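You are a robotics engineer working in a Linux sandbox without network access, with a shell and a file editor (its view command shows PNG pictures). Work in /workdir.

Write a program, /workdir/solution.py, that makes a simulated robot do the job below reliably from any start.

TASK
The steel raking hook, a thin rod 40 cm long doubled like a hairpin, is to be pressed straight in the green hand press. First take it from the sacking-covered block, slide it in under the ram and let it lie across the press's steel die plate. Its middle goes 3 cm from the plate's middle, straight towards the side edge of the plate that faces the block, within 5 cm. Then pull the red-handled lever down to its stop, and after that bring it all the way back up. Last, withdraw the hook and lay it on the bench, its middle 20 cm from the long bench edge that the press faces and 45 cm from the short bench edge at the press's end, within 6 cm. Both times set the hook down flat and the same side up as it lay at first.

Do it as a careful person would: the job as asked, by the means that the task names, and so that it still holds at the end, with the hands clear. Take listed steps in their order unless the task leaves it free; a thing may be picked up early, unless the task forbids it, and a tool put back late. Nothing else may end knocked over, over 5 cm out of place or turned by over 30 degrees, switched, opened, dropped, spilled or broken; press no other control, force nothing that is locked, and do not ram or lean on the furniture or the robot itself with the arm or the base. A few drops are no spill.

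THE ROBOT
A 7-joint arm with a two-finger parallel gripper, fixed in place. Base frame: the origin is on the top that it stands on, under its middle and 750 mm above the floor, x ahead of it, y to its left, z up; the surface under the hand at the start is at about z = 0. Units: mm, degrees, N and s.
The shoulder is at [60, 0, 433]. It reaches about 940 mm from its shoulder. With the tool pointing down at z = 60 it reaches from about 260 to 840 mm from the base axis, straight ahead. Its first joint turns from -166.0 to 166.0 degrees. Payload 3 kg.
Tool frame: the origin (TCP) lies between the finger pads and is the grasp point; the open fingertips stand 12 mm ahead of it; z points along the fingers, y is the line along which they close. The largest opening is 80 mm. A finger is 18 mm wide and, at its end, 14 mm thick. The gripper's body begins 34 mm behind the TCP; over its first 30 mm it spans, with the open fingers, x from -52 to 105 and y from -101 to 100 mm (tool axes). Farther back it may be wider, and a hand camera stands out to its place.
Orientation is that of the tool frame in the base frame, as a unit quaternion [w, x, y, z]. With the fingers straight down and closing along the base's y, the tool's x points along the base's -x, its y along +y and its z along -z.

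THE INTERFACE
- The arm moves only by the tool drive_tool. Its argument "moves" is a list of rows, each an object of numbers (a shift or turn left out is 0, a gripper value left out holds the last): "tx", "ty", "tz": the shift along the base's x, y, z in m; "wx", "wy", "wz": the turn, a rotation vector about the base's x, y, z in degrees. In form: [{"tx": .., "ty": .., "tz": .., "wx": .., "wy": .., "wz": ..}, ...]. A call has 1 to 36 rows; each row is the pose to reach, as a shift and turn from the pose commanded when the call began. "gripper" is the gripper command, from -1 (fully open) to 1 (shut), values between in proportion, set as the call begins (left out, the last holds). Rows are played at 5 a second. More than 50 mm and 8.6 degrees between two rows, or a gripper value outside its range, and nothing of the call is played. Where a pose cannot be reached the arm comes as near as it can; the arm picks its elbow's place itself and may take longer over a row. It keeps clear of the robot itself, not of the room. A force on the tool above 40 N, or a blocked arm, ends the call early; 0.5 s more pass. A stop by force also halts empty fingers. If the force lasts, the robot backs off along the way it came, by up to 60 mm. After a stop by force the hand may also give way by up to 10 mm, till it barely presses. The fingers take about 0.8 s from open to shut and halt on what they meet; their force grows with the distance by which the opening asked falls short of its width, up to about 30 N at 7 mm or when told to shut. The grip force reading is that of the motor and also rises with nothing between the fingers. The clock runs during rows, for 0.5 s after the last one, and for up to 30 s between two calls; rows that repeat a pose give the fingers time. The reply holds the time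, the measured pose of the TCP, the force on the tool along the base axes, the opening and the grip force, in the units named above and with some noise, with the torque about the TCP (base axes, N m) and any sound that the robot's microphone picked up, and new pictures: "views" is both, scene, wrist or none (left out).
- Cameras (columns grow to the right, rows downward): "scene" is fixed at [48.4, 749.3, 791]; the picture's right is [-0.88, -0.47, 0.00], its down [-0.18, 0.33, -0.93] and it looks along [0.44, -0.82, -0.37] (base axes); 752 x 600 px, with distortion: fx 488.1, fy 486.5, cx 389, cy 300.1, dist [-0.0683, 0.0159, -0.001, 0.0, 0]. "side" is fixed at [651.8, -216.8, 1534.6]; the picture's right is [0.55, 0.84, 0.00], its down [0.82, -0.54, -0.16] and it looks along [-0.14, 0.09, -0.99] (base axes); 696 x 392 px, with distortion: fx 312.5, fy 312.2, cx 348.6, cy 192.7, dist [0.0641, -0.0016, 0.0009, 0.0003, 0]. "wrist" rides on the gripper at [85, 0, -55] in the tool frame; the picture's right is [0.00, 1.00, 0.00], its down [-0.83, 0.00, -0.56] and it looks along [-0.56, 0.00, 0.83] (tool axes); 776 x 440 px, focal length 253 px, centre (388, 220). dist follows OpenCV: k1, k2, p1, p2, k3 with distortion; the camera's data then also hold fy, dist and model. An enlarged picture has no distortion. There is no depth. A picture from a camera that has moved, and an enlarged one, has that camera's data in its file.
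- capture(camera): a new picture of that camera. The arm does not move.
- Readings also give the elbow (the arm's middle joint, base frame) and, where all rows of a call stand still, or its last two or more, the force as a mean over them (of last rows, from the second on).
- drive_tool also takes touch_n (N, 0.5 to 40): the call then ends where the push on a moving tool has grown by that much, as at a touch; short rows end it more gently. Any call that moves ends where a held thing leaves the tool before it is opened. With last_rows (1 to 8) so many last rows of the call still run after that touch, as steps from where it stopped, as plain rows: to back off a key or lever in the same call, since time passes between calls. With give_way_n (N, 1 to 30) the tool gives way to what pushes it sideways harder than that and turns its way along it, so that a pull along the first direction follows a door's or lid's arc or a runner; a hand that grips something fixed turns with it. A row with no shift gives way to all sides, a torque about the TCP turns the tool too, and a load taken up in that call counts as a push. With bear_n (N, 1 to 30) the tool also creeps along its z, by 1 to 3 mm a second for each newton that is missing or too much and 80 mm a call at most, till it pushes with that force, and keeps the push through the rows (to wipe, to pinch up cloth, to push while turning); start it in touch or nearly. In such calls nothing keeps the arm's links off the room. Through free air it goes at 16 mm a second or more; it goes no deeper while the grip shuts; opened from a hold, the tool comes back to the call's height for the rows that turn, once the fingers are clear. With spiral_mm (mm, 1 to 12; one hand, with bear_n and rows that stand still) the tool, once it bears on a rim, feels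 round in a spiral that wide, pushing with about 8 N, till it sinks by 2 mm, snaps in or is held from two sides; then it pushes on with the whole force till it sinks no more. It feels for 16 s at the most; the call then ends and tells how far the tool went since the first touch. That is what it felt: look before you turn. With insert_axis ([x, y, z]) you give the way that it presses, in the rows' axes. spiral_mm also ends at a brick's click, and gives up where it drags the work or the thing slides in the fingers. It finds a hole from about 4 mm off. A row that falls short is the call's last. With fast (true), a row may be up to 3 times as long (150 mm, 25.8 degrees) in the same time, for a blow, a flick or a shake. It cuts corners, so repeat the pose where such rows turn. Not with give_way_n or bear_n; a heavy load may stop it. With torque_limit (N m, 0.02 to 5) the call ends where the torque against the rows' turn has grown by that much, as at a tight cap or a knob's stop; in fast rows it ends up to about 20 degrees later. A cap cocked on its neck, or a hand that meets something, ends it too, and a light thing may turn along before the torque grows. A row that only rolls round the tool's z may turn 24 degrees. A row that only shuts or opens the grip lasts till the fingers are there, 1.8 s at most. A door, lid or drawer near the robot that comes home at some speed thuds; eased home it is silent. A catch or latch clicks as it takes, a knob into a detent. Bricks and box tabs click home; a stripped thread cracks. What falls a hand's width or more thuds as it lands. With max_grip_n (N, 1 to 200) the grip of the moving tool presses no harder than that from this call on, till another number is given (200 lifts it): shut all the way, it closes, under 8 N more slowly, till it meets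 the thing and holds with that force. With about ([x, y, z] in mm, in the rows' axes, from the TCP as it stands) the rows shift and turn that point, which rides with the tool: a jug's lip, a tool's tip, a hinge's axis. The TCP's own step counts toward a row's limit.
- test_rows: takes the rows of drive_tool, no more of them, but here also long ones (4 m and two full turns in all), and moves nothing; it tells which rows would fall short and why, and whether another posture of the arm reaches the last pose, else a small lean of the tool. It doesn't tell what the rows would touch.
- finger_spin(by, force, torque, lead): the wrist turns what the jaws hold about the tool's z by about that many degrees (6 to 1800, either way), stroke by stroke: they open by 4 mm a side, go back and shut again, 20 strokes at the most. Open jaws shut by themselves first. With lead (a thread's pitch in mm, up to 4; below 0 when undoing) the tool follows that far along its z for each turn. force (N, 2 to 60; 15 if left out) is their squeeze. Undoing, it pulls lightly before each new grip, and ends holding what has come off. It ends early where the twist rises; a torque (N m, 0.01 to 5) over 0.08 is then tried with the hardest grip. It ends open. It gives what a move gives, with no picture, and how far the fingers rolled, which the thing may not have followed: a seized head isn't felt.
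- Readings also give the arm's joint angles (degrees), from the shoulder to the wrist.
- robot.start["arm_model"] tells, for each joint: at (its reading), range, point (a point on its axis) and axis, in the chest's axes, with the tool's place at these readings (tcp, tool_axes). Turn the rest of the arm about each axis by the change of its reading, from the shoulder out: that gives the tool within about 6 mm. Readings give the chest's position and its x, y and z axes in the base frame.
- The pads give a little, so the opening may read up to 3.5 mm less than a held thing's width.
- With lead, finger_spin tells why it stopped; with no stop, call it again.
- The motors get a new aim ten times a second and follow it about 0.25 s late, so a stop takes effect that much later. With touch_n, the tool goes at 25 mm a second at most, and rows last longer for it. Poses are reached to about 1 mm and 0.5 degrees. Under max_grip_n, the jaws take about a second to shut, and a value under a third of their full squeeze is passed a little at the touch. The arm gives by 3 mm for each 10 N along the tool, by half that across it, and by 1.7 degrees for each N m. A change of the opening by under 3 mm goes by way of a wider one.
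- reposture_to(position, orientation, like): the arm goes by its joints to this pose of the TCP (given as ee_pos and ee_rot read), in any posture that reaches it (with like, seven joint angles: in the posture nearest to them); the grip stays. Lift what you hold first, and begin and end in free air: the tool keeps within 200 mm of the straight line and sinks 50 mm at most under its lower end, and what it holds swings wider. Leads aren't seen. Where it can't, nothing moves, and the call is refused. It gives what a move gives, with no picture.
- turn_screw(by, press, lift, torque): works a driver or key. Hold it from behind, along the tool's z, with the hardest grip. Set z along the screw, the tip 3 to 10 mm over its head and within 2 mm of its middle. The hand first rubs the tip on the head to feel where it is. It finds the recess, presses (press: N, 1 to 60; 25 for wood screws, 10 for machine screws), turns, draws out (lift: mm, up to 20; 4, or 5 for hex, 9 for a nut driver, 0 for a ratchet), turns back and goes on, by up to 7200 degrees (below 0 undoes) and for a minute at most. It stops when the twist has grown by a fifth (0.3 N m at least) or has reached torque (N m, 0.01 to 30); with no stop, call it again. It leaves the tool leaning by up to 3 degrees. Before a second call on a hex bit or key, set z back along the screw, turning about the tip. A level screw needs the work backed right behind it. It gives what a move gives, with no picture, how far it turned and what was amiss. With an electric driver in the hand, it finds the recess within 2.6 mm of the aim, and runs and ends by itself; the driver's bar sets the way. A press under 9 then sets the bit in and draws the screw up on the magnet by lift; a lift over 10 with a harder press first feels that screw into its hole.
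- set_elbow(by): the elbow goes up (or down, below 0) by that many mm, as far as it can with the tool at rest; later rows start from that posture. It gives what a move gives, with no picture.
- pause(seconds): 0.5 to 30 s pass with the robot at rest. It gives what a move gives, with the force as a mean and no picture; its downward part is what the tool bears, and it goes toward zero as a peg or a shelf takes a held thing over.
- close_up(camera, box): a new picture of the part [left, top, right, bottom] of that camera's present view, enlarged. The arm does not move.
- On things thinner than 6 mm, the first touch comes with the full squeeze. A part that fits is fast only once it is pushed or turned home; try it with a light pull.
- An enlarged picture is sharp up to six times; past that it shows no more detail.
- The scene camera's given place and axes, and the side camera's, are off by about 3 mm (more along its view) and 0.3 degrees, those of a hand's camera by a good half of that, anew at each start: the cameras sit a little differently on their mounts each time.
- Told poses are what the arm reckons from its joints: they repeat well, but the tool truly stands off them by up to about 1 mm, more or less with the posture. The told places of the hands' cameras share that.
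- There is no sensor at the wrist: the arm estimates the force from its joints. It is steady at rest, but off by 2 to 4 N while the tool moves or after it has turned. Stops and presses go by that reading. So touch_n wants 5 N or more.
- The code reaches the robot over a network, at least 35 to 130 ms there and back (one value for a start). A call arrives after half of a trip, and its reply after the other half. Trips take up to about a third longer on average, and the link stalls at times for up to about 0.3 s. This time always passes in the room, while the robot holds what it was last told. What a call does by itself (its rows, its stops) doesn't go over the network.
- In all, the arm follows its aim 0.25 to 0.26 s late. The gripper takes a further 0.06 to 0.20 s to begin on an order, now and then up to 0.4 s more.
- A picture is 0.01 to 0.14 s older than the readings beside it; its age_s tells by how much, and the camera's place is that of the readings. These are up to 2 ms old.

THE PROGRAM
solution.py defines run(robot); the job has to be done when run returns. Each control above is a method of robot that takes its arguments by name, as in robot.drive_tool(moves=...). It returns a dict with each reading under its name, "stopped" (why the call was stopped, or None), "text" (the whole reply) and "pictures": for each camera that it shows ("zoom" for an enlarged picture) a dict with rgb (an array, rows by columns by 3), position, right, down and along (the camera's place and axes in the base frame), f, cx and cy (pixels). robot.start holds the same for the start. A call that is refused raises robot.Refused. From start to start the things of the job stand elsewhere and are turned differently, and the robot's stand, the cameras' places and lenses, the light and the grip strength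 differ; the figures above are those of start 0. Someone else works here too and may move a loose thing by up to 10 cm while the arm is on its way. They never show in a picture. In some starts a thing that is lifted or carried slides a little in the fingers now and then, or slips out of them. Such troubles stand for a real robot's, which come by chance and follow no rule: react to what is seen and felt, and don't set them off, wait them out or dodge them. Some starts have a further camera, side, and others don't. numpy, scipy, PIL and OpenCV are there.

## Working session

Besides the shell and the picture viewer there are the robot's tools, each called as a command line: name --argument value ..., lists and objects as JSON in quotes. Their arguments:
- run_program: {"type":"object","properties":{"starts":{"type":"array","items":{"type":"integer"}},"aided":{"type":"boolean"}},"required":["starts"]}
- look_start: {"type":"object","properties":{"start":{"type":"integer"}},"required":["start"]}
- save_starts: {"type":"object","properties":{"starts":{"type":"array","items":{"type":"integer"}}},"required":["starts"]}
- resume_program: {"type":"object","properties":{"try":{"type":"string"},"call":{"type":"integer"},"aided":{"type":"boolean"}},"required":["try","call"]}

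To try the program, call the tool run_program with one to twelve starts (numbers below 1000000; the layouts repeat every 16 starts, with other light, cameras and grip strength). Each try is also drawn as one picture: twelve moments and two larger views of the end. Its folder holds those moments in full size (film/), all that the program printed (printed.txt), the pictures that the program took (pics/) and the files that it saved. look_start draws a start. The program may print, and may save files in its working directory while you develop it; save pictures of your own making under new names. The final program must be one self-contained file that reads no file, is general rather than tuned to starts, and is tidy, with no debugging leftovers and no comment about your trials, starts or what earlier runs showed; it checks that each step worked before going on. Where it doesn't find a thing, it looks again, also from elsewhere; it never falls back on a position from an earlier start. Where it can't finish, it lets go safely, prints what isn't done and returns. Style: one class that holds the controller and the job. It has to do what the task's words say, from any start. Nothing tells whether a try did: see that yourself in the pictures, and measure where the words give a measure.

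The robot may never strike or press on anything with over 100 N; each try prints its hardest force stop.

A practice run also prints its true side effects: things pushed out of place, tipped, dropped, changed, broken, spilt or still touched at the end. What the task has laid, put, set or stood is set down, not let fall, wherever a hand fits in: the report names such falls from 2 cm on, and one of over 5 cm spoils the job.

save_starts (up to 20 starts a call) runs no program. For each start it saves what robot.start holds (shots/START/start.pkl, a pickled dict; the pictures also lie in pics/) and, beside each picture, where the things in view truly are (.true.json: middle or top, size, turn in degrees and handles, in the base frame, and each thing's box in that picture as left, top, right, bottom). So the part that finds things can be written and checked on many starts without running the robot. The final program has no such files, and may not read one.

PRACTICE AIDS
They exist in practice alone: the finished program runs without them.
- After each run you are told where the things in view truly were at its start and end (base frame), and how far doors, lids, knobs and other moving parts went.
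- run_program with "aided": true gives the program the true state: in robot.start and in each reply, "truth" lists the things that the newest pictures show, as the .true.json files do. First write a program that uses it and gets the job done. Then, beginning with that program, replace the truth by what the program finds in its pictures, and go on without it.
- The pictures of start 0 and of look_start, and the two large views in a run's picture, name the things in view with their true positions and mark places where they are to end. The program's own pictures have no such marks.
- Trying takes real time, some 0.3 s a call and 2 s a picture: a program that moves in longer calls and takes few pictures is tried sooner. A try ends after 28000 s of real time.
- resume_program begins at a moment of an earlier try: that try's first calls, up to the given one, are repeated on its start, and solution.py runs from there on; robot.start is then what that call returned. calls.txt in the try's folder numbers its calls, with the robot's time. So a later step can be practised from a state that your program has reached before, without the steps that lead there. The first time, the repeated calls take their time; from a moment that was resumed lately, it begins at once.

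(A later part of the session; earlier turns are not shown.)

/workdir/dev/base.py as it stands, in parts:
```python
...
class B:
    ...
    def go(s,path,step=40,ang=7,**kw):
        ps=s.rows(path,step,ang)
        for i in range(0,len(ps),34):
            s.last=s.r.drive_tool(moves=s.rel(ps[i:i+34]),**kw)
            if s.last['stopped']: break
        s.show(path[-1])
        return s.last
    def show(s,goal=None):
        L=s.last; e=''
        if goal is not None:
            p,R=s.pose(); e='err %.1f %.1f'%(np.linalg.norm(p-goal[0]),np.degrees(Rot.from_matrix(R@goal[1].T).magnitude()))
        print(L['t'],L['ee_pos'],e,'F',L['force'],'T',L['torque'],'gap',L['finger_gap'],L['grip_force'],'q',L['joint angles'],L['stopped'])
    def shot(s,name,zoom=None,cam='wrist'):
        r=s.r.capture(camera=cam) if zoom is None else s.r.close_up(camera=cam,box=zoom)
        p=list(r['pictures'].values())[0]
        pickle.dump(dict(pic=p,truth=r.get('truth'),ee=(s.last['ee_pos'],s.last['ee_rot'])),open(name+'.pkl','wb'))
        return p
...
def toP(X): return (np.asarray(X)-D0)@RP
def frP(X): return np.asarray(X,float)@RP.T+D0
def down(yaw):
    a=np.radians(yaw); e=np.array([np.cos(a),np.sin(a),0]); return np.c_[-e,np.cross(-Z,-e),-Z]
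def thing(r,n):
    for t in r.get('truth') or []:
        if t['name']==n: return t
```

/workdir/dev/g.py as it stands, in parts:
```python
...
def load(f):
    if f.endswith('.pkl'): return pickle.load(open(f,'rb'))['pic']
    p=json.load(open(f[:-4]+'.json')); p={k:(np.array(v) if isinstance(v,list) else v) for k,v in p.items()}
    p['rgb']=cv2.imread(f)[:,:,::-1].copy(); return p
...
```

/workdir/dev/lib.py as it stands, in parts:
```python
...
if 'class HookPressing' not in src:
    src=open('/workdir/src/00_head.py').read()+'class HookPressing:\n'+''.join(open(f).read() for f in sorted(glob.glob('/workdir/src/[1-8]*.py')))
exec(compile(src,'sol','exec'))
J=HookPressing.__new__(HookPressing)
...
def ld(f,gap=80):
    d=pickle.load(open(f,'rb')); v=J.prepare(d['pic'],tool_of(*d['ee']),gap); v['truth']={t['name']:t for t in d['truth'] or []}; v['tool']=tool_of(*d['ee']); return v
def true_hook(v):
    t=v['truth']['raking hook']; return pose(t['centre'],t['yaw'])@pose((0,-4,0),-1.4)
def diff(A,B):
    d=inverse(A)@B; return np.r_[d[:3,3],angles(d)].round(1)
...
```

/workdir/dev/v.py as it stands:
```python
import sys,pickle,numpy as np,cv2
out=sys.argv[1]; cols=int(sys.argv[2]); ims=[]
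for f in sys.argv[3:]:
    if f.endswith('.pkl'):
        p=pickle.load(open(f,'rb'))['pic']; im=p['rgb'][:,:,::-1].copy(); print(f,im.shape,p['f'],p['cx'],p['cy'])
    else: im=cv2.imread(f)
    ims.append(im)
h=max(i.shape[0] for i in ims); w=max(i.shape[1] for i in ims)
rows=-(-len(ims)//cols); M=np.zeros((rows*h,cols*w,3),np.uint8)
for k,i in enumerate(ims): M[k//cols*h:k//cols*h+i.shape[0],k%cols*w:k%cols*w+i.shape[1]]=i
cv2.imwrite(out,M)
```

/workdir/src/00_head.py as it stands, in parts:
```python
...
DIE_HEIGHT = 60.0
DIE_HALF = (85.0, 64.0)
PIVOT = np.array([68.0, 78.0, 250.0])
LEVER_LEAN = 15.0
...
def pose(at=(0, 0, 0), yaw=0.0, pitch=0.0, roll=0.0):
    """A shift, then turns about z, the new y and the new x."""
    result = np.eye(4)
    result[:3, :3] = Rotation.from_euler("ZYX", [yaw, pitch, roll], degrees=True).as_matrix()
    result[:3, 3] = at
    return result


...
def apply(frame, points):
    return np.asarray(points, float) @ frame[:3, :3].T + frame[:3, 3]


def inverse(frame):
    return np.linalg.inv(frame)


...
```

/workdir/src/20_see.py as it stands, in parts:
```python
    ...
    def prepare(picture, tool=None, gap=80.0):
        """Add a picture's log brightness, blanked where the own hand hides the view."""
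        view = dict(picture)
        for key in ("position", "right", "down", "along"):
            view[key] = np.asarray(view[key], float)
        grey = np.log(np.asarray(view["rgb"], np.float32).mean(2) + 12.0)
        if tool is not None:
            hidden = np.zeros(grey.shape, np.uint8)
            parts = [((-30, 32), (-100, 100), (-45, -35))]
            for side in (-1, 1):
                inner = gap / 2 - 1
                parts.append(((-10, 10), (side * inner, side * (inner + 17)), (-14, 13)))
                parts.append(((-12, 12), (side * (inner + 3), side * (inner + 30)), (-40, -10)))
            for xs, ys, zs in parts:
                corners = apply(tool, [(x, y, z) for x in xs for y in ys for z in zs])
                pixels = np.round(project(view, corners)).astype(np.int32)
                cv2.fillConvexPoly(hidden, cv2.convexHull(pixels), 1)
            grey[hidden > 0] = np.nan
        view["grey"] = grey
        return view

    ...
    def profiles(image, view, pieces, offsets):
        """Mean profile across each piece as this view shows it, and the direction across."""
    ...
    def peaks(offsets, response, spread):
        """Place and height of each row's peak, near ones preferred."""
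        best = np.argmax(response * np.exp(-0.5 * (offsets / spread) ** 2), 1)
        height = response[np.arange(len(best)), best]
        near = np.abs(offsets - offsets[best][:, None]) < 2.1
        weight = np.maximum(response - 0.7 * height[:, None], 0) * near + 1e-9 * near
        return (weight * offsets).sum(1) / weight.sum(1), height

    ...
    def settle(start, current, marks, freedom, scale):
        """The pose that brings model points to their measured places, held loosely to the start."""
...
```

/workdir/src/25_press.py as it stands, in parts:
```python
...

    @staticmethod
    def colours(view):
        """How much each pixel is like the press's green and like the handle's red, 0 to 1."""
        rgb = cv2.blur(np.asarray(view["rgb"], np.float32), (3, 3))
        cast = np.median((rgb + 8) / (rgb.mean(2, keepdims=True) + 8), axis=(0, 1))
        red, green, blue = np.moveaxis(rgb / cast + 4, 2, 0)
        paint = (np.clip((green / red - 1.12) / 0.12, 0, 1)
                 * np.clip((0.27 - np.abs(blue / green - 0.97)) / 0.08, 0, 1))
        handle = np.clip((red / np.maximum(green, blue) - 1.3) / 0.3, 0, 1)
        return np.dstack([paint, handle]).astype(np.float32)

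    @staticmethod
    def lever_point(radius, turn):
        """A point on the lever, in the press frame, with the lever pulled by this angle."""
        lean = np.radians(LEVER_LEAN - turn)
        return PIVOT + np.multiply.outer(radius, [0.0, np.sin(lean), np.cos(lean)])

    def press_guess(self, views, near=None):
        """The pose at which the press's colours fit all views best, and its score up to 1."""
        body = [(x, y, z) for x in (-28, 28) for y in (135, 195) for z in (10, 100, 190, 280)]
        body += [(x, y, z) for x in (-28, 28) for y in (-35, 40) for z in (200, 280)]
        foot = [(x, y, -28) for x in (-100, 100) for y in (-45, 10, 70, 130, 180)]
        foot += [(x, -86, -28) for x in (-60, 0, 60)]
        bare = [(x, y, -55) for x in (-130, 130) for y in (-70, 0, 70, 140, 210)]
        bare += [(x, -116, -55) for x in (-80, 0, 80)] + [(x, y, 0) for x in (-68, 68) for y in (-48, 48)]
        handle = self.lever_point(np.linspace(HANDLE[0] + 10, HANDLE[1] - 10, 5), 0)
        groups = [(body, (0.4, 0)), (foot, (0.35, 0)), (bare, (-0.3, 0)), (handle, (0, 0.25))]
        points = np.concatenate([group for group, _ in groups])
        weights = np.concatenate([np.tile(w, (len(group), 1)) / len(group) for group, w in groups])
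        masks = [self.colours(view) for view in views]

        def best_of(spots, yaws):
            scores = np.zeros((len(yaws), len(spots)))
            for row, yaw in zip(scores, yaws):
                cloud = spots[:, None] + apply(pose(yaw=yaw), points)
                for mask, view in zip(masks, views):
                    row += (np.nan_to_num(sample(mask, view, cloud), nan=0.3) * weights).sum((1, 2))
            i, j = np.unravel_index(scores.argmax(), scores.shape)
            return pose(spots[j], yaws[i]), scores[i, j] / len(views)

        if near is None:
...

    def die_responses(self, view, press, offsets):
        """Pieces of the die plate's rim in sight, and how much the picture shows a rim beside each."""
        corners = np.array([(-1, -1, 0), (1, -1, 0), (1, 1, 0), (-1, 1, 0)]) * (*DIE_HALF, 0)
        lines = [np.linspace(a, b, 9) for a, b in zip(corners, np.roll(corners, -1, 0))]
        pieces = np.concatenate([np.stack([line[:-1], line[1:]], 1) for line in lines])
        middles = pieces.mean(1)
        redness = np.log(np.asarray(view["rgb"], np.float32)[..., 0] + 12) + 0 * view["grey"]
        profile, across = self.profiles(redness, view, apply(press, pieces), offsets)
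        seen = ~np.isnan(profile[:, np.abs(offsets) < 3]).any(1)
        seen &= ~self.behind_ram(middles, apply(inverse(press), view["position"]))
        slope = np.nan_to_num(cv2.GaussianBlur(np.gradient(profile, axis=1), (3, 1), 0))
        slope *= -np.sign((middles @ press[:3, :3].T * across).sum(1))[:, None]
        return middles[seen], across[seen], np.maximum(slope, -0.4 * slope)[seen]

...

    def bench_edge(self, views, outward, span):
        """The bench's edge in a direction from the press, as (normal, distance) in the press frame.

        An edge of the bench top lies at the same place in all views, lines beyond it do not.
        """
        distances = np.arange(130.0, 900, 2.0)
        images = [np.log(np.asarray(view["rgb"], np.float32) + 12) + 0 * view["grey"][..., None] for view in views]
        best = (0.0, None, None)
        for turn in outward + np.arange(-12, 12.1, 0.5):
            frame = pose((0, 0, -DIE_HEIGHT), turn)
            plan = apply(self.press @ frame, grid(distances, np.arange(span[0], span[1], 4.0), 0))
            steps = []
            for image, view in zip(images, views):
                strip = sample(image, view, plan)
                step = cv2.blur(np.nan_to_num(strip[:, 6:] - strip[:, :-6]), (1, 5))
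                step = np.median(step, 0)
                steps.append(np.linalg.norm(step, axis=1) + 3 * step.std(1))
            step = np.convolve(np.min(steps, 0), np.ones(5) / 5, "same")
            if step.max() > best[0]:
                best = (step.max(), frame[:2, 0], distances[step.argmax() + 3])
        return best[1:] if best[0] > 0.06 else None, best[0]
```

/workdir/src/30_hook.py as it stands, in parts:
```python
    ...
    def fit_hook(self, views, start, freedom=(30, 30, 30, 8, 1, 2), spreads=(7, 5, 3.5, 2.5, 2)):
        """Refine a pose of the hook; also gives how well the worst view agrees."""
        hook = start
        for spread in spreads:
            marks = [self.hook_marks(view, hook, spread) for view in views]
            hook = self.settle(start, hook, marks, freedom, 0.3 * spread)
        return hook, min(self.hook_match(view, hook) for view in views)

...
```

View /tmp/m.png

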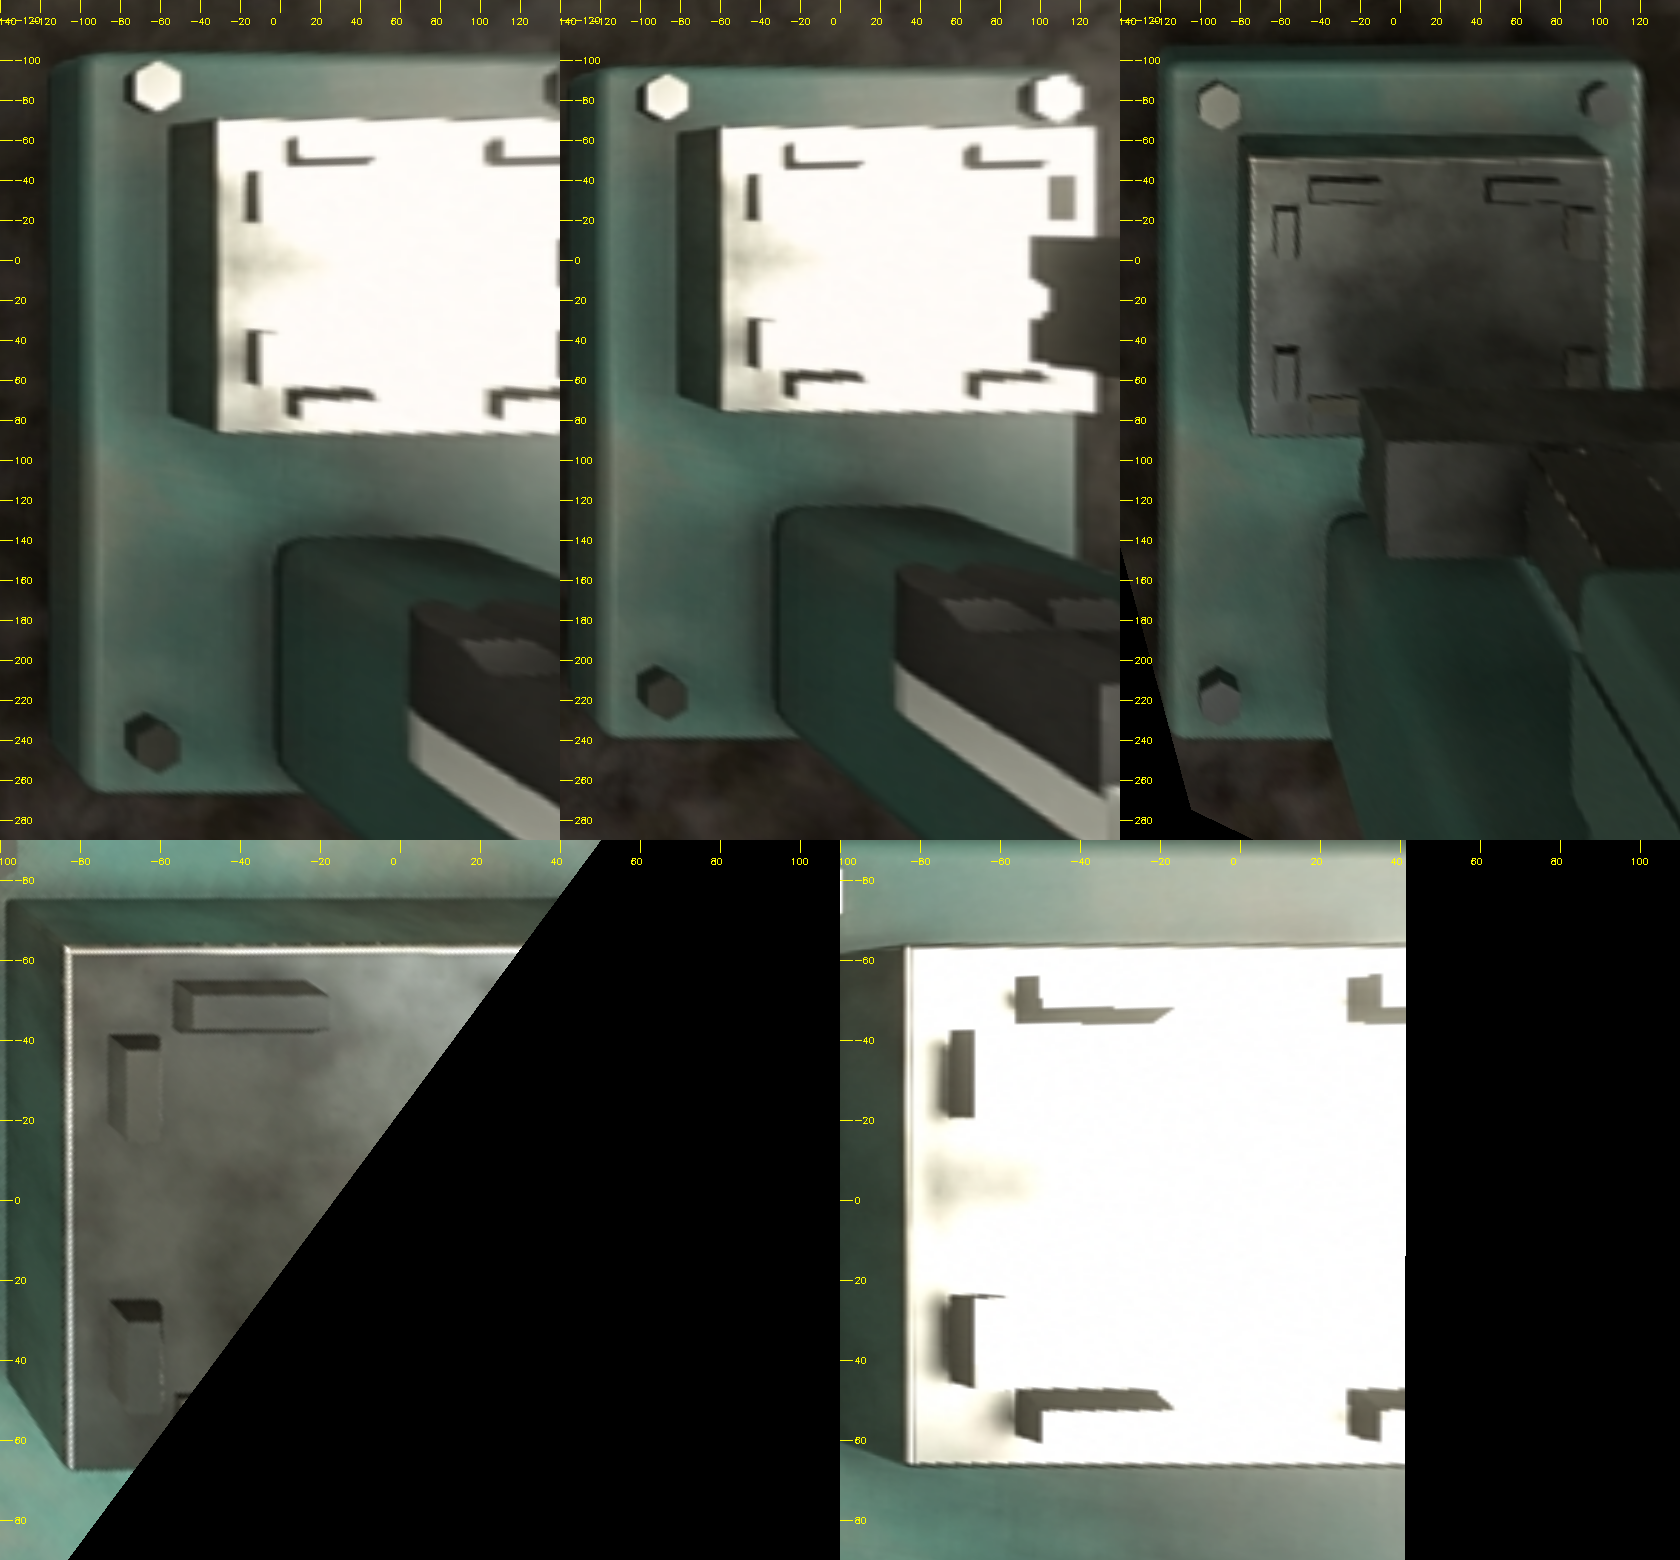

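```bash
cd /workdir; python - <<'E'
import re
h=open('src/00_head.py').read()
h=h.replace('''DIE_HALF = (85.0, 64.0)
''','''FOOT = ((-115, -98, -60), (115, 237, -28))
DIE = ((-85, -65, -28), (85, 65, 0))
STOPS = [(np.minimum(a * side, b * side), np.maximum(a * side, b * side))
         for a, b in (((64, 22, 0), (74, 44, 8)), ((24, 46, 0), (58, 58, 8)))
         for side in np.array([(1, 1, 1), (1, -1, 1), (-1, 1, 1), (-1, -1, 1)])]
FRAME = [((-70, -24, 87), (70, 24, 117)), ((-24, -24, 110), (24, 24, 410)),
         ((-48, -60, 170), (48, 225, 305)), ((-48, 110, -30), (48, 225, 305))]
''')
open('src/00_head.py','w').write(h)
s=open('src/25_press.py').read()
a=s.index('    def die_responses'); b=s.index('    def bench_edge')
s=s[:a]+'''    @staticmethod
    def edge_pieces(boxes):
        """The edges of these boxes as pieces of at most about 30 mm."""
        pieces = []
        for box in np.array(boxes, float):
            for corner in np.ndindex(2, 2, 2):
                start = box[corner, range(3)]
                for axis in np.flatnonzero(np.equal(corner, 0)):
                    edge = np.eye(3)[axis] * (box[1] - box[0])
                    line = np.linspace(start, start + edge, int(edge[axis] / 30 + 0.75) + 1)
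                    pieces += list(zip(line[:-1], line[1:]))
        return np.array(pieces)

    @staticmethod
    def hidden_by_press(points, eye):
        """Which points of the press frame the press itself hides from an eye."""
        boxes = np.array([FOOT, DIE] + STOPS + FRAME, float) + [[0.5], [-0.5]]
        times = (boxes - points[:, None, None]) / (eye - points + 1e-9)[:, None, None]
        enter, leave = times.min(2).max(2), times.max(2).min(2)
        return ((enter < leave) & (leave > 0) & (enter < 1)).any(1)

    def edge_responses(self, view, press, pieces, offsets):
        """The pieces in sight, and how much the picture shows an edge beside each."""
        middles = pieces.mean(1)
        profile, across = self.profiles(view["colour"], view, apply(press, pieces), offsets)
        seen = ~np.isnan(profile[:, np.abs(offsets) < 3]).any((1, 2))
        seen &= ~self.hidden_by_press(middles, apply(inverse(press), view["position"]))
        slope = np.nan_to_num(cv2.GaussianBlur(np.gradient(profile, axis=1), (3, 1), 0))
        response = np.abs(slope.mean(2)) + 3 * slope.std(2)
        return middles[seen], across[seen], response[seen]

    def vote_press(self, views, start):
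        """The pose within 40 mm and 8 degrees at which most edges of foot and die plate show."""
        offsets = np.arange(-70, 70.1, 0.5)
        steps = np.arange(-40, 40.1, 2.0)
        changes = np.array([(x, y, turn) for x in steps for y in steps for turn in range(-8, 9)])
        votes = np.zeros(len(changes))
        pieces = self.edge_pieces([FOOT, DIE])
        for view in views:
            for middle, across, response in zip(*self.edge_responses(view, start, pieces, offsets)):
                local = across @ start[:3, :3]
                shifts = changes @ [local[0], local[1], np.radians(np.cross(middle, local)[2])]
                votes += np.interp(shifts, offsets, np.convolve(np.tanh(response / 0.08), np.hanning(9), "same"))
        x, y, turn = changes[votes.argmax()]
        return start @ pose((x, y, 0), turn)

    def fit_die(self, views, start, freedom=(10, 10, 3, 3, 0.01, 0.01)):
        """Refine the press's pose on the die plate's edges; also gives the share of them that fits."""
        offsets = np.arange(-12, 12.1, 0.5)
        pieces = self.edge_pieces([DIE] + STOPS)
        press = start
        for spread in (3, 2, 1.5, 1.2):
            marks, fitting = [], []
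            for view in views:
                middles, across, response = self.edge_responses(view, press, pieces, offsets)
                shift, height = self.peaks(offsets, response, spread)
                goal = (apply(press, middles) * across).sum(1) + shift
                marks.append((middles, across, goal, np.clip(height / 0.08, 0, 1)))
                fitting += list((np.abs(shift) < 1.5) & (height > 0.025))
            press = self.settle(start, press, marks, freedom, 0.35 * spread)
        return press, sum(fitting) / max(len(fitting), 20)

'''+s[b:]
open('src/25_press.py','w').write(s)
s=open('src/20_see.py').read()
s=s.replace('''        grey = np.log(np.asarray(view["rgb"], np.float32).mean(2) + 12.0)
''','''        rgb = np.array(view["rgb"], np.float32)
''').replace("np.zeros(grey.shape, np.uint8)","np.zeros(rgb.shape[:2], np.uint8)").replace('''            grey[hidden > 0] = np.nan
        view["grey"] = grey
''','''            rgb[hidden > 0] = np.nan
        view["colour"] = np.log(rgb + 12)
        view["grey"] = np.log(rgb.mean(2) + 12)
''')
open('src/20_see.py','w').write(s)
E
cat > /tmp/t6.py <<'E'
import sys; sys.path.insert(0,'/workdir/dev')
from lib import *
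PR=pose((799,-247,60),-45)
rng=np.random.default_rng(0)
for s in range(1,9):
    d=f'/workdir/runs/007_start{s}/'; P=[ld(d+n+'.pkl') for n in ('P1','P2','B1')]; Z=[ld(d+n+'.pkl') for n in ('P1z','P2z')]
    g0=PR@pose((*rng.uniform(-30,30,2),0),rng.uniform(-6,6))
    t=time.time(); g=J.vote_press(P,g0); print(s,diff(PR,g)[[0,1,3]],round(time.time()-t,1),end=' ')
    g1,q=J.fit_die(P,g); print(diff(PR,g1)[:4],round(q,2),end=' '); 
    g,q=J.fit_die(Z,g); print('zoom',diff(PR,g)[:4],round(q,2),end=' '); 
    v=ld(d+'G4.pkl',33); g2,q=J.fit_die([v],g,(3,3,1,0.5,.01,.01)); print('hover',diff(PR,g2)[:4],round(q,2),end=' ')
    n=v['tool']@pose((0,0,0),180,0,180)@pose(pitch=15)@pose((35,0,-11)); 
    h,q=J.fit_hook([v],n,(2,3,3,2,5,1),(3.5,2.5,2,2)); print(diff(true_hook(v),h)[:4],round(q,2),'false',round(J.fit_die(P,PR@pose((20,-30,0)))[1],2))
E
python /tmp/t6.py
```

```text
1 [3.6 0.7 0.5] 0.2 [ 0.6 -1.7  3.6  0.2] 0.44 zoom [ 1.9 -0.3  2.8  0.2] 0.71 hover [ 3.3 -0.4  1.9  0.8] 0.77 [ 0.9 -1.7  1.  -0. ] 1.0 false 0.16
2 [0.6 1.3 1. ] 0.2 [-0.5 -0.7  1.8 -0. ] 0.76 zoom [ 0.7 -0.7  0.8 -0. ] 0.88 hover [ 1.2 -0.5  1.6  0.4] 0.84 [-0.5 -1.6  0.4 -0.6] 1.0 false 0.22
3 [0.5 1.7 0.5] 0.2 [ 2.7  1.9 -0.6 -0. ] 0.73 zoom [1.2 1.7 0.  0. ] 0.78 hover [ 2.5  0.7 -0.3 -0.5] 0.77 [ 0.7  1.  -0.5 -0.7] 1.0 false 0.21
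4 [-2.  -0.2  1. ] 0.2 [ 1.1 -1.8  1.8  0.1] 0.62 zoom [ 1.7 -1.4  2.5  0.1] 0.76 hover [ 3.2 -0.5  3.6  0.1] 0.7 [ 0.8 -1.   2.8 -0.8] 1.0 false 0.16
5 [-1.9 -1.1 -0.2] 0.2 [ 0.4 -0.8  3.4 -0.1] 0.71 zoom [ 1.7 -0.8  1.9  0. ] 0.85 hover [1.3 0.1 1.8 0.3] 0.96 [-0.7 -1.7  1.3 -0.1] 1.0 false 0.22
6 [2.7 2.  0.5] 0.2 [1.8 1.6 3.4 0.4] 0.44 zoom [ 0.6  0.2  5.9 -0.3] 0.64 hover [ 2.5 -0.6  4.6 -0.4] 0.58 [ 0.8 -0.9  1.  -0.4] 1.0 false 0.14
7 [0.5 0.1 0.3] 0.2 [ 1.8  2.  -1.2 -0.1] 0.66 zoom [ 2.   2.2 -0.7  0.1] 0.76 hover [4.1 3.7 0.2 0.8] 0.88 [ 1.4  0.5 -0.8 -0.5] 1.0 false 0.15
8 [1.8 1.  0.8] 0.2 [ 2.2  1.2  1.9 -0.1] 0.65 zoom [ 1.6  0.7  0.1 -0. ] 0.7 hover [ 4.1 -2.   0.1 -1.1] 0.56 [-0.7  7.9  1.5 -3.4] 0.5 false 0.21
```

```bash
cd /workdir; cat > dev/e6.py <<'E'
def lean(yaw,t):
    R=down(yaw); return R@Rot.from_euler('y',-t,degrees=True).as_matrix()
def run(robot):
    b=B(robot); b.show=lambda *a:None
    def hk(): return thing(robot.capture(camera='scene'),'raking hook')
    b.go([(np.array([400,170,560.]),down(23))])
    for s,L in ((-45,17),(-55,17),(-70,17),(-45,21),(-45,24)):
        h=hk(); a=np.radians(h['yaw']); ex,ey=np.array([np.cos(a),np.sin(a),0]),np.array([np.sin(a),-np.cos(a),0]); c=np.array(h['centre'])
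        R=lean(h['yaw']-1.3,L); g=c+s*ex+3*ey
        b.go([(g+[0,0,90],R),(g+[0,0,25],R)],gripper=-0.5)
        b.go([(g+[0,0,4],R)],step=3,touch_n=6); p,_=b.pose()
        b.go([(p,R)]*6,gripper=1); print(s,L,'z',p[2],'gap',b.last['finger_gap'],b.last['grip_force'],end=' ')
        b.go([(p+[0,0,50],R)],step=15); t=hk(); print('tilt',t['tilt'],t['centre'][2],b.last['finger_gap'],end=' ')
        b.go([(p+[0,-40,60],R),(p+[0,0,90],R),(p+[0,0,50],R)]*3,step=25); t=hk(); print('tilt',t['tilt'],t['centre'][2],b.last['finger_gap'],b.last['stopped'])
        b.shot(f'g{-s}_{L}'); b.shot(f's{-s}_{L}',[200,280,520,536],'scene')
        b.go([(p+[0,0,2],R)],step=6); b.go([(p+[0,0,2],R)]*4,gripper=-0.5); b.go([(p+[0,0,90],R)])
    b.go([(frP([-260,-20,300]),down(-45))])
    for L in (17,20):
        R=lean(-45,L)
        for z in (76,101):
            b.go([(frP([-130,0,z]),R)],gripper=-0.2)
            b.go([(frP([-70,0,z]),R)],step=2,touch_n=6); print('touch',L,toP(b.last['ee_pos']).round(1))
            b.go([(frP([-130,0,z]),R)])
E
cat dev/base.py dev/e6.py > solution.py; python - <<'E'
import pickle
for s in range(16):
    S=pickle.load(open(f'/workdir/shots/{s}/start.pkl','rb')); print(s,S['ee_pos'],S['ee_rot'],list(S['pictures']))
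print(S.keys())
E
```

```text
0 [299.9, 151.4, 828.0] [-0.001, 0.0, 1.0, 0.0] ['scene', 'wrist', 'side']
1 [279.5, -186.6, 855.2] [0.0, 0.0, 1.0, 0.0] ['scene', 'wrist', 'side']
2 [335.8, 8.9, 828.6] [-0.001, -0.001, 1.0, 0.0] ['scene', 'wrist', 'side']
3 [356.2, 132.2, 775.8] [0.0, -0.001, 1.0, 0.001] ['scene', 'wrist', 'side']
4 [300.4, -330.3, 782.0] [0.0, 0.0, 1.0, 0.0] ['scene', 'wrist', 'side']
5 [309.6, -132.2, 822.9] [-0.001, 0.001, 1.0, 0.001] ['scene', 'wrist', 'side']
6 [328.2, -70.7, 830.5] [0.0, 0.0, 1.0, 0.0] ['scene', 'wrist', 'side']
7 [383.8, 112.6, 780.6] [0.001, -0.001, 1.0, -0.001] ['scene', 'wrist', 'side']
8 [272.9, -309.0, 795.7] [0.0, -0.001, 1.0, 0.0] ['scene', 'wrist', 'side']
9 [296.4, -256.5, 749.2] [0.0, 0.0, 1.0, 0.0] ['scene', 'wrist', 'side']
10 [329.3, -245.2, 795.5] [0.0, -0.001, 1.0, 0.0] ['scene', 'wrist', 'side']
11 [189.9, -357.0, 811.1] [0.0, 0.0, 1.0, 0.0] ['scene', 'wrist', 'side']
12 [322.2, -254.3, 787.6] [-0.001, 0.0, 1.0, 0.001] ['scene', 'wrist', 'side']
13 [294.5, -284.3, 778.2] [0.001, 0.0, 1.0, -0.001] ['scene', 'wrist', 'side']
14 [322.2, 93.8, 846.5] [0.0, -0.001, 1.0, 0.0] ['scene', 'wrist', 'side']
15 [262.5, -210.8, 834.4] [0.0, 0.001, 1.0, 0.002] ['scene', 'wrist', 'side']
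dict_keys(['stopped', 'text', 't', 'ee_pos', 'ee_rot', 'force', 'torque', 'finger_gap', 'grip_force', 'joint angles', 'elbow', 'chest position', 'chest axes', 'pictures', 'arm_model'])
```

run_program --starts '[0]' --aided true

```text
start 0: the program ran to its end; ended at 109 s after 79 calls; force stops 0; side effects: none; picture: runs/008_start0/film.png
truly, at the start (base frame, mm): raking hook middle [532.0, 199.0, 188.0], turned -24.0 degrees; press die top [799.0, -247.0, 62.0], turned -45.0 degrees; press lever middle [929.0, -211.0, 456.0], turned to -0.0 degrees (shut 0.0, open 85.0); bench's press end top [516.0, -474.0, 0.0], turned -45.0 degrees
truly, at the end (base frame, mm): raking hook middle [535.0, 202.0, 188.0], turned -24.0 degrees; press die top [799.0, -247.0, 62.0], turned -45.0 degrees; press lever middle [929.0, -211.0, 456.0], turned to -0.0 degrees (shut 0.0, open 85.0); bench's press end top [516.0, -474.0, 0.0], turned -45.0 degrees; press ram middle [799.0, -247.0, 281.0], slid to 0.0 (shut 0.0, open 86.0); punched-out offcut middle [1051.0, 16.0, 5.0], turned -45.0 degrees; finished hinge middle [918.0, -471.0, 4.0], turned 52.0 degrees; punched-out offcut middle [1078.0, -8.0, 5.0], turned -45.0 degrees; offcut tin middle [1075.0, 15.0, 30.0], turned -45.0 degrees; hinge's free leaf middle [945.0, -492.0, 2.0], turned to -0.0 degrees (shut 178.0, open 0.0); punched-out offcut middle [1089.0, 29.0, 5.0], turned -45.0 degrees; finished hinge middle [815.0, -574.0, 4.0], turned 39.0 degrees
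truly, parts that move: press lever turns from 0 (shut) to 85 (open) degrees: -0 at the start, -0 to -0 on the way, -0 at the end; press ram slides from 0 (shut) to 86 (open) mm: -0 at the start, -0 to -0 on the way, 0 at the end; hinge's free leaf turns from 178 (shut) to 0 (open) degrees: -0 at the start, -0 to -0 on the way, -0 at the end; hinge's free leaf turns from 178 (shut) to 0 (open) degrees: -0 at the start, -0 to -0 on the way, -0 at the end; hinge's free leaf turns from 178 (shut) to 0 (open) degrees: -0 at the start, -0 to -0 on the way, -0 at the end
-45 17 z 199.2 gap 33.6 29.9 tilt 1 237.0 33.6 tilt 3 235.0 33.6 None
-55 17 z 199.0 gap 34.2 30.0 tilt 15 222.0 34.2 tilt 15 222.0 34.2 None
-70 17 z 199.3 gap 35.0 30.0 tilt 14 219.0 35.0 tilt 14 220.0 35.0 None
-45 21 z 199.5 gap 33.6 30.2 tilt 1 237.0 33.6 tilt 16 224.0 33.8 None
-45 24 z 199.8 gap 33.6 29.3 tilt 1 236.0 33.6 tilt 16 225.0 33.6 None
touch 17 [-97.2   0.6  75.8]
touch 17 [-1.024e+02 -1.000e-01  1.001e+02]
touch 20 [-93.7  -0.1  75.1]
touch 20 [-99.4   0.  101. ]
```

```bash
cd /workdir; R=runs/008_start0; python dev/v.py /tmp/m.png 2 $R/s45_17.pkl $R/g45_17.pkl $R/s70_17.pkl $R/s45_24.pkl >/dev/null
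```

```text
(no output)
```

View /tmp/m.png

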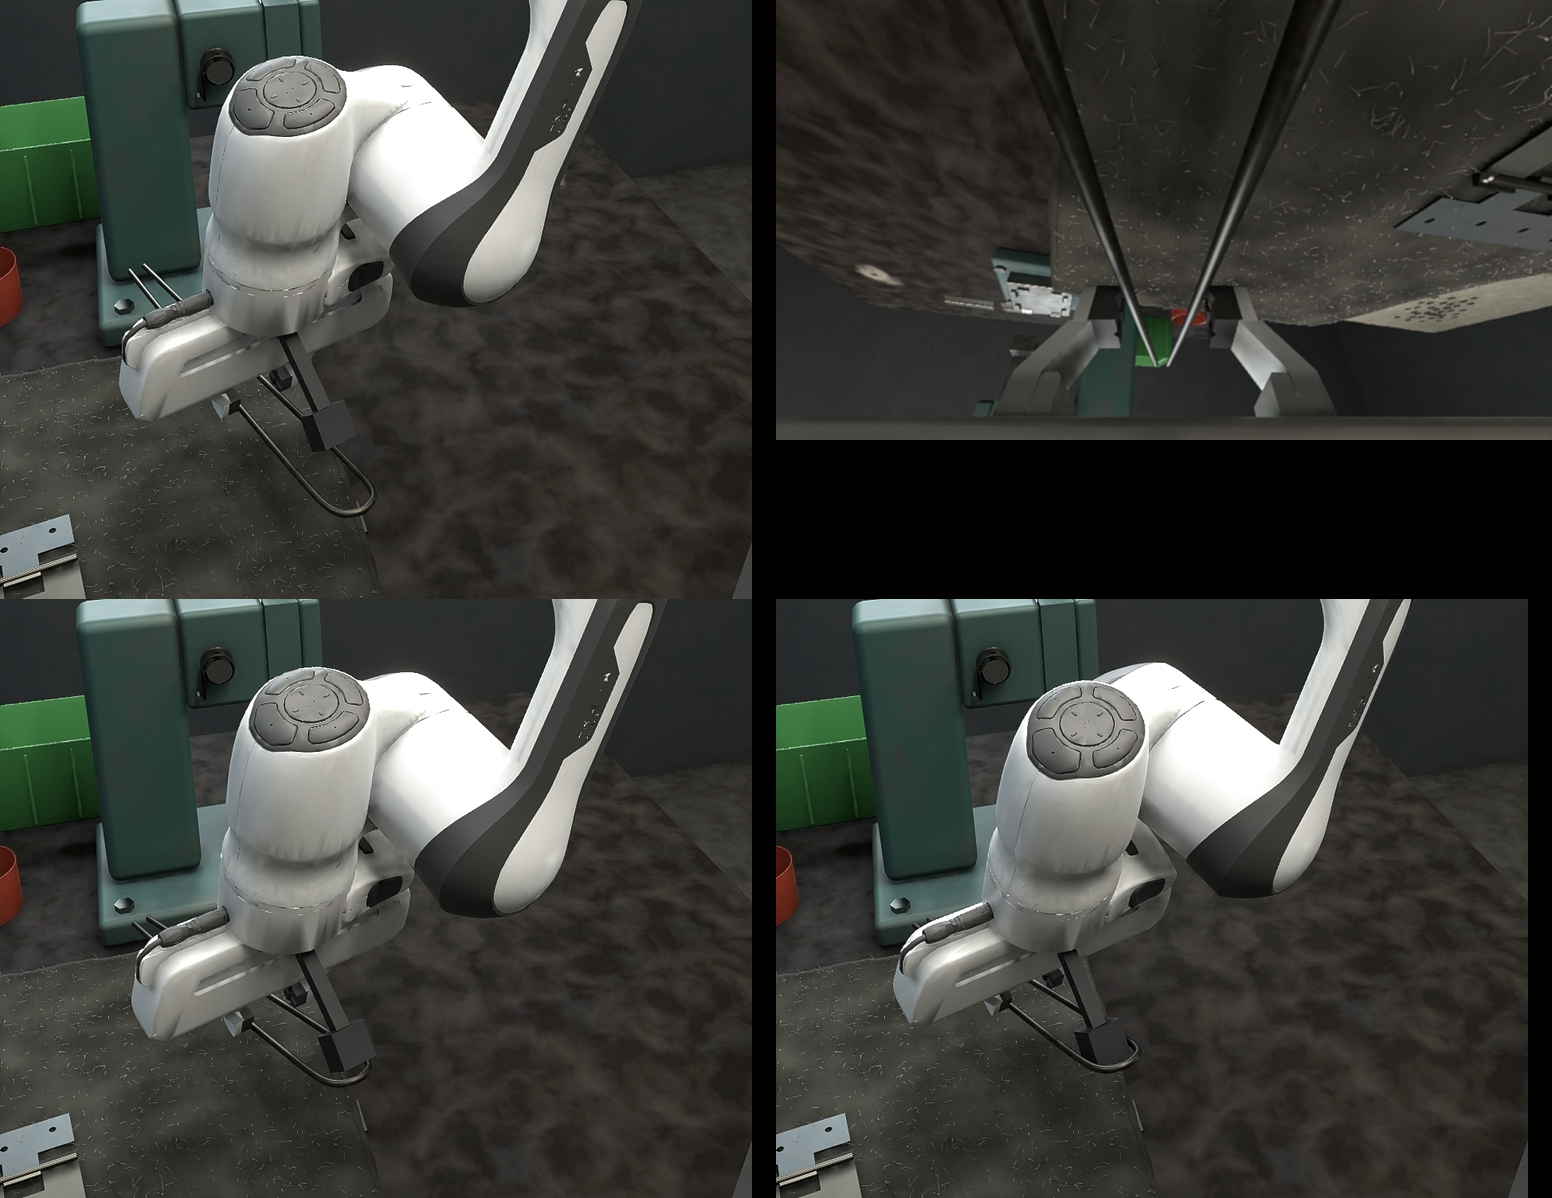

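```bash
cd /workdir; ls src; cat runs/008_start0/calls.txt | head -8; python - <<'E'
import pickle
S=pickle.load(open('/workdir/shots/0/start.pkl','rb')); print(S['text']); print(S['arm_model']); print({k:(v if k!='rgb' else v.shape) for k,v in S['pictures']['scene'].items()})
E
grep -h "stopped\|touch\|short" runs/00[3-6]_start0/printed.txt | cut -c1-420 | head -12
```

```text
00_head.py
20_see.py
25_press.py
30_hook.py
1 2.2 s drive_tool
2 2.2 s capture
3 4.8 s drive_tool
4 6.9 s drive_tool
5 8.6 s drive_tool
6 10.0 s drive_tool
7 10.1 s capture
8 14.2 s drive_tool
t: 0.0
ee_pos: [299.9, 151.4, 828.0]
ee_rot: [-0.001, 0.0, 1.0, 0.0]
force: [0.0, 0.0, 0.0]
torque: [0.0, 0.0, 0.0]
finger_gap: 80.0
grip_force: 0.1
joint angles: [5.6, -29.4, 13.1, 83.5, 7.8, 125.1, 21.6]
elbow: [-25.9, 10.1, 748.0]
chest position: [0.1, 0.2, 433.0]
chest axes: [[1.0, 0.0004, 0.0], [-0.0004, 1.0, 0.0], [0.0, 0.0, 1.0]]
{'at': [5.63, -29.37, 13.07, 83.47, 7.81, 125.06, 21.61], 'range': [[-164.0, 164.0], [-99.0, 99.0], [-164.0, 164.0], [6.0, 174.0], [-164.0, 164.0], [-33.0, 179.0], [-209.0, 119.0]], 'point': [[60.0, 0.0, 0.0], [60.0, 0.0, 0.0], [-94.3, -15.2, 275.4], [-26.4, 10.2, 314.8], [218.4, 119.0, 602.1], [218.4, 119.0, 602.1], [300.1, 151.3, 495.0]], 'axis': [[0.0, 0.0, 1.0], [-0.0981, 0.9952, 0.0], [-0.4882, -0.0481, 0.8714], [-0.2918, 0.95, -0.111], [0.7617, 0.301, 0.5738], [-0.3677, 0.93, 0.0004], [-0.0009, 0.0, -1.0]], 'slides': [False, False, False, False, False, False, False], 'tcp': [300.0, 151.3, 395.0], 'tool_axes': [[-1.0, 0.0006, 0.0009], [0.0006, 1.0, 0.0], [-0.0009, 0.0, -1.0]]}
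{'position': array([ 48.4, 749.3, 791. ]), 'right': array([-0.8823, -0.4706,  0.    ]), 'down': array([-0.1762,  0.3304, -0.9273]), 'along': array([ 0.4364, -0.8182, -0.3744]), 'f': 488.1, 'cx': 389.0, 'cy': 300.1, 'fy': 486.5, 'dist': array([-0.0683,  0.0159, -0.001 ,  0.    ,  0.    ]), 'model': 'radial', 'age_s': 0.129, 'rgb': (600, 752, 3)}
6.9 [439.6, 236.7, 197.2] err 7.2 0.3 F [-0.2, -0.8, 0.7] T [-0.08, -0.04, 0.07] gap 60.0 0.1 q [-1.3, 12.4, 30.6, 146.9, -16.5, 23.4, 69.0] stopped in row 7: the force on the tool changed by as much as was asked; the commanded pose now lies on the row's line, as far along as the tool got
stopped in row 7: the force on the tool changed by as much as was asked; the commanded pose now lies on the row's line, as far along as the tool got
7.5 [715.6, -163.8, 84.9] err 47.8 0.3 F [0.3, -1.2, 0.8] T [0.05, 0.02, 0.03] gap 32.2 0.0 q [-14.1, 52.5, 0.1, 92.7, -0.4, 34.8, 31.6] stopped in row 8: the force on the tool changed by as much as was asked; the commanded pose now lies on the row's line, as far along as the tool got
touch [-117.80398975   -0.14142136   84.9       ]
14.5 [723.9, -173.3, 85.1] err 35.2 0.3 F [0.7, 1.1, 0.7] T [-0.17, 0.09, 0.1] gap 32.2 0.1 q [-9.4, 51.9, -5.2, 98.2, -6.5, 19.9, 38.8] stopped in row 11: the force on the tool changed by as much as was asked; the commanded pose now lies on the row's line, as far along as the tool got
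touch [-105.21748904   -0.98994949   85.1       ]
53.2 [709.4, -434.4, 413.2] err 23.7 2.1 F [4.0, 0.6, 4.0] T [-0.45, -0.09, -0.06] gap 30.8 13.0 q [-26.2, 29.3, -4.6, 101.1, -149.0, 47.4, 51.4] stopped in row 2: the force on the tool changed by as much as was asked; the commanded pose now lies on the row's line, as far along as the tool got
76.8 [957.0, -187.7, 591.9] err 15.3 2.7 F [8.9, -1.2, 2.6] T [0.14, -0.16, -0.18] gap 30.0 13.6 q [-6.8, 54.8, -4.8, 40.7, -108.1, 35.6, -84.3] stopped in row 2: the force on the tool changed by as much as was asked; the commanded pose now lies on the row's line, as far along as the tool got
```

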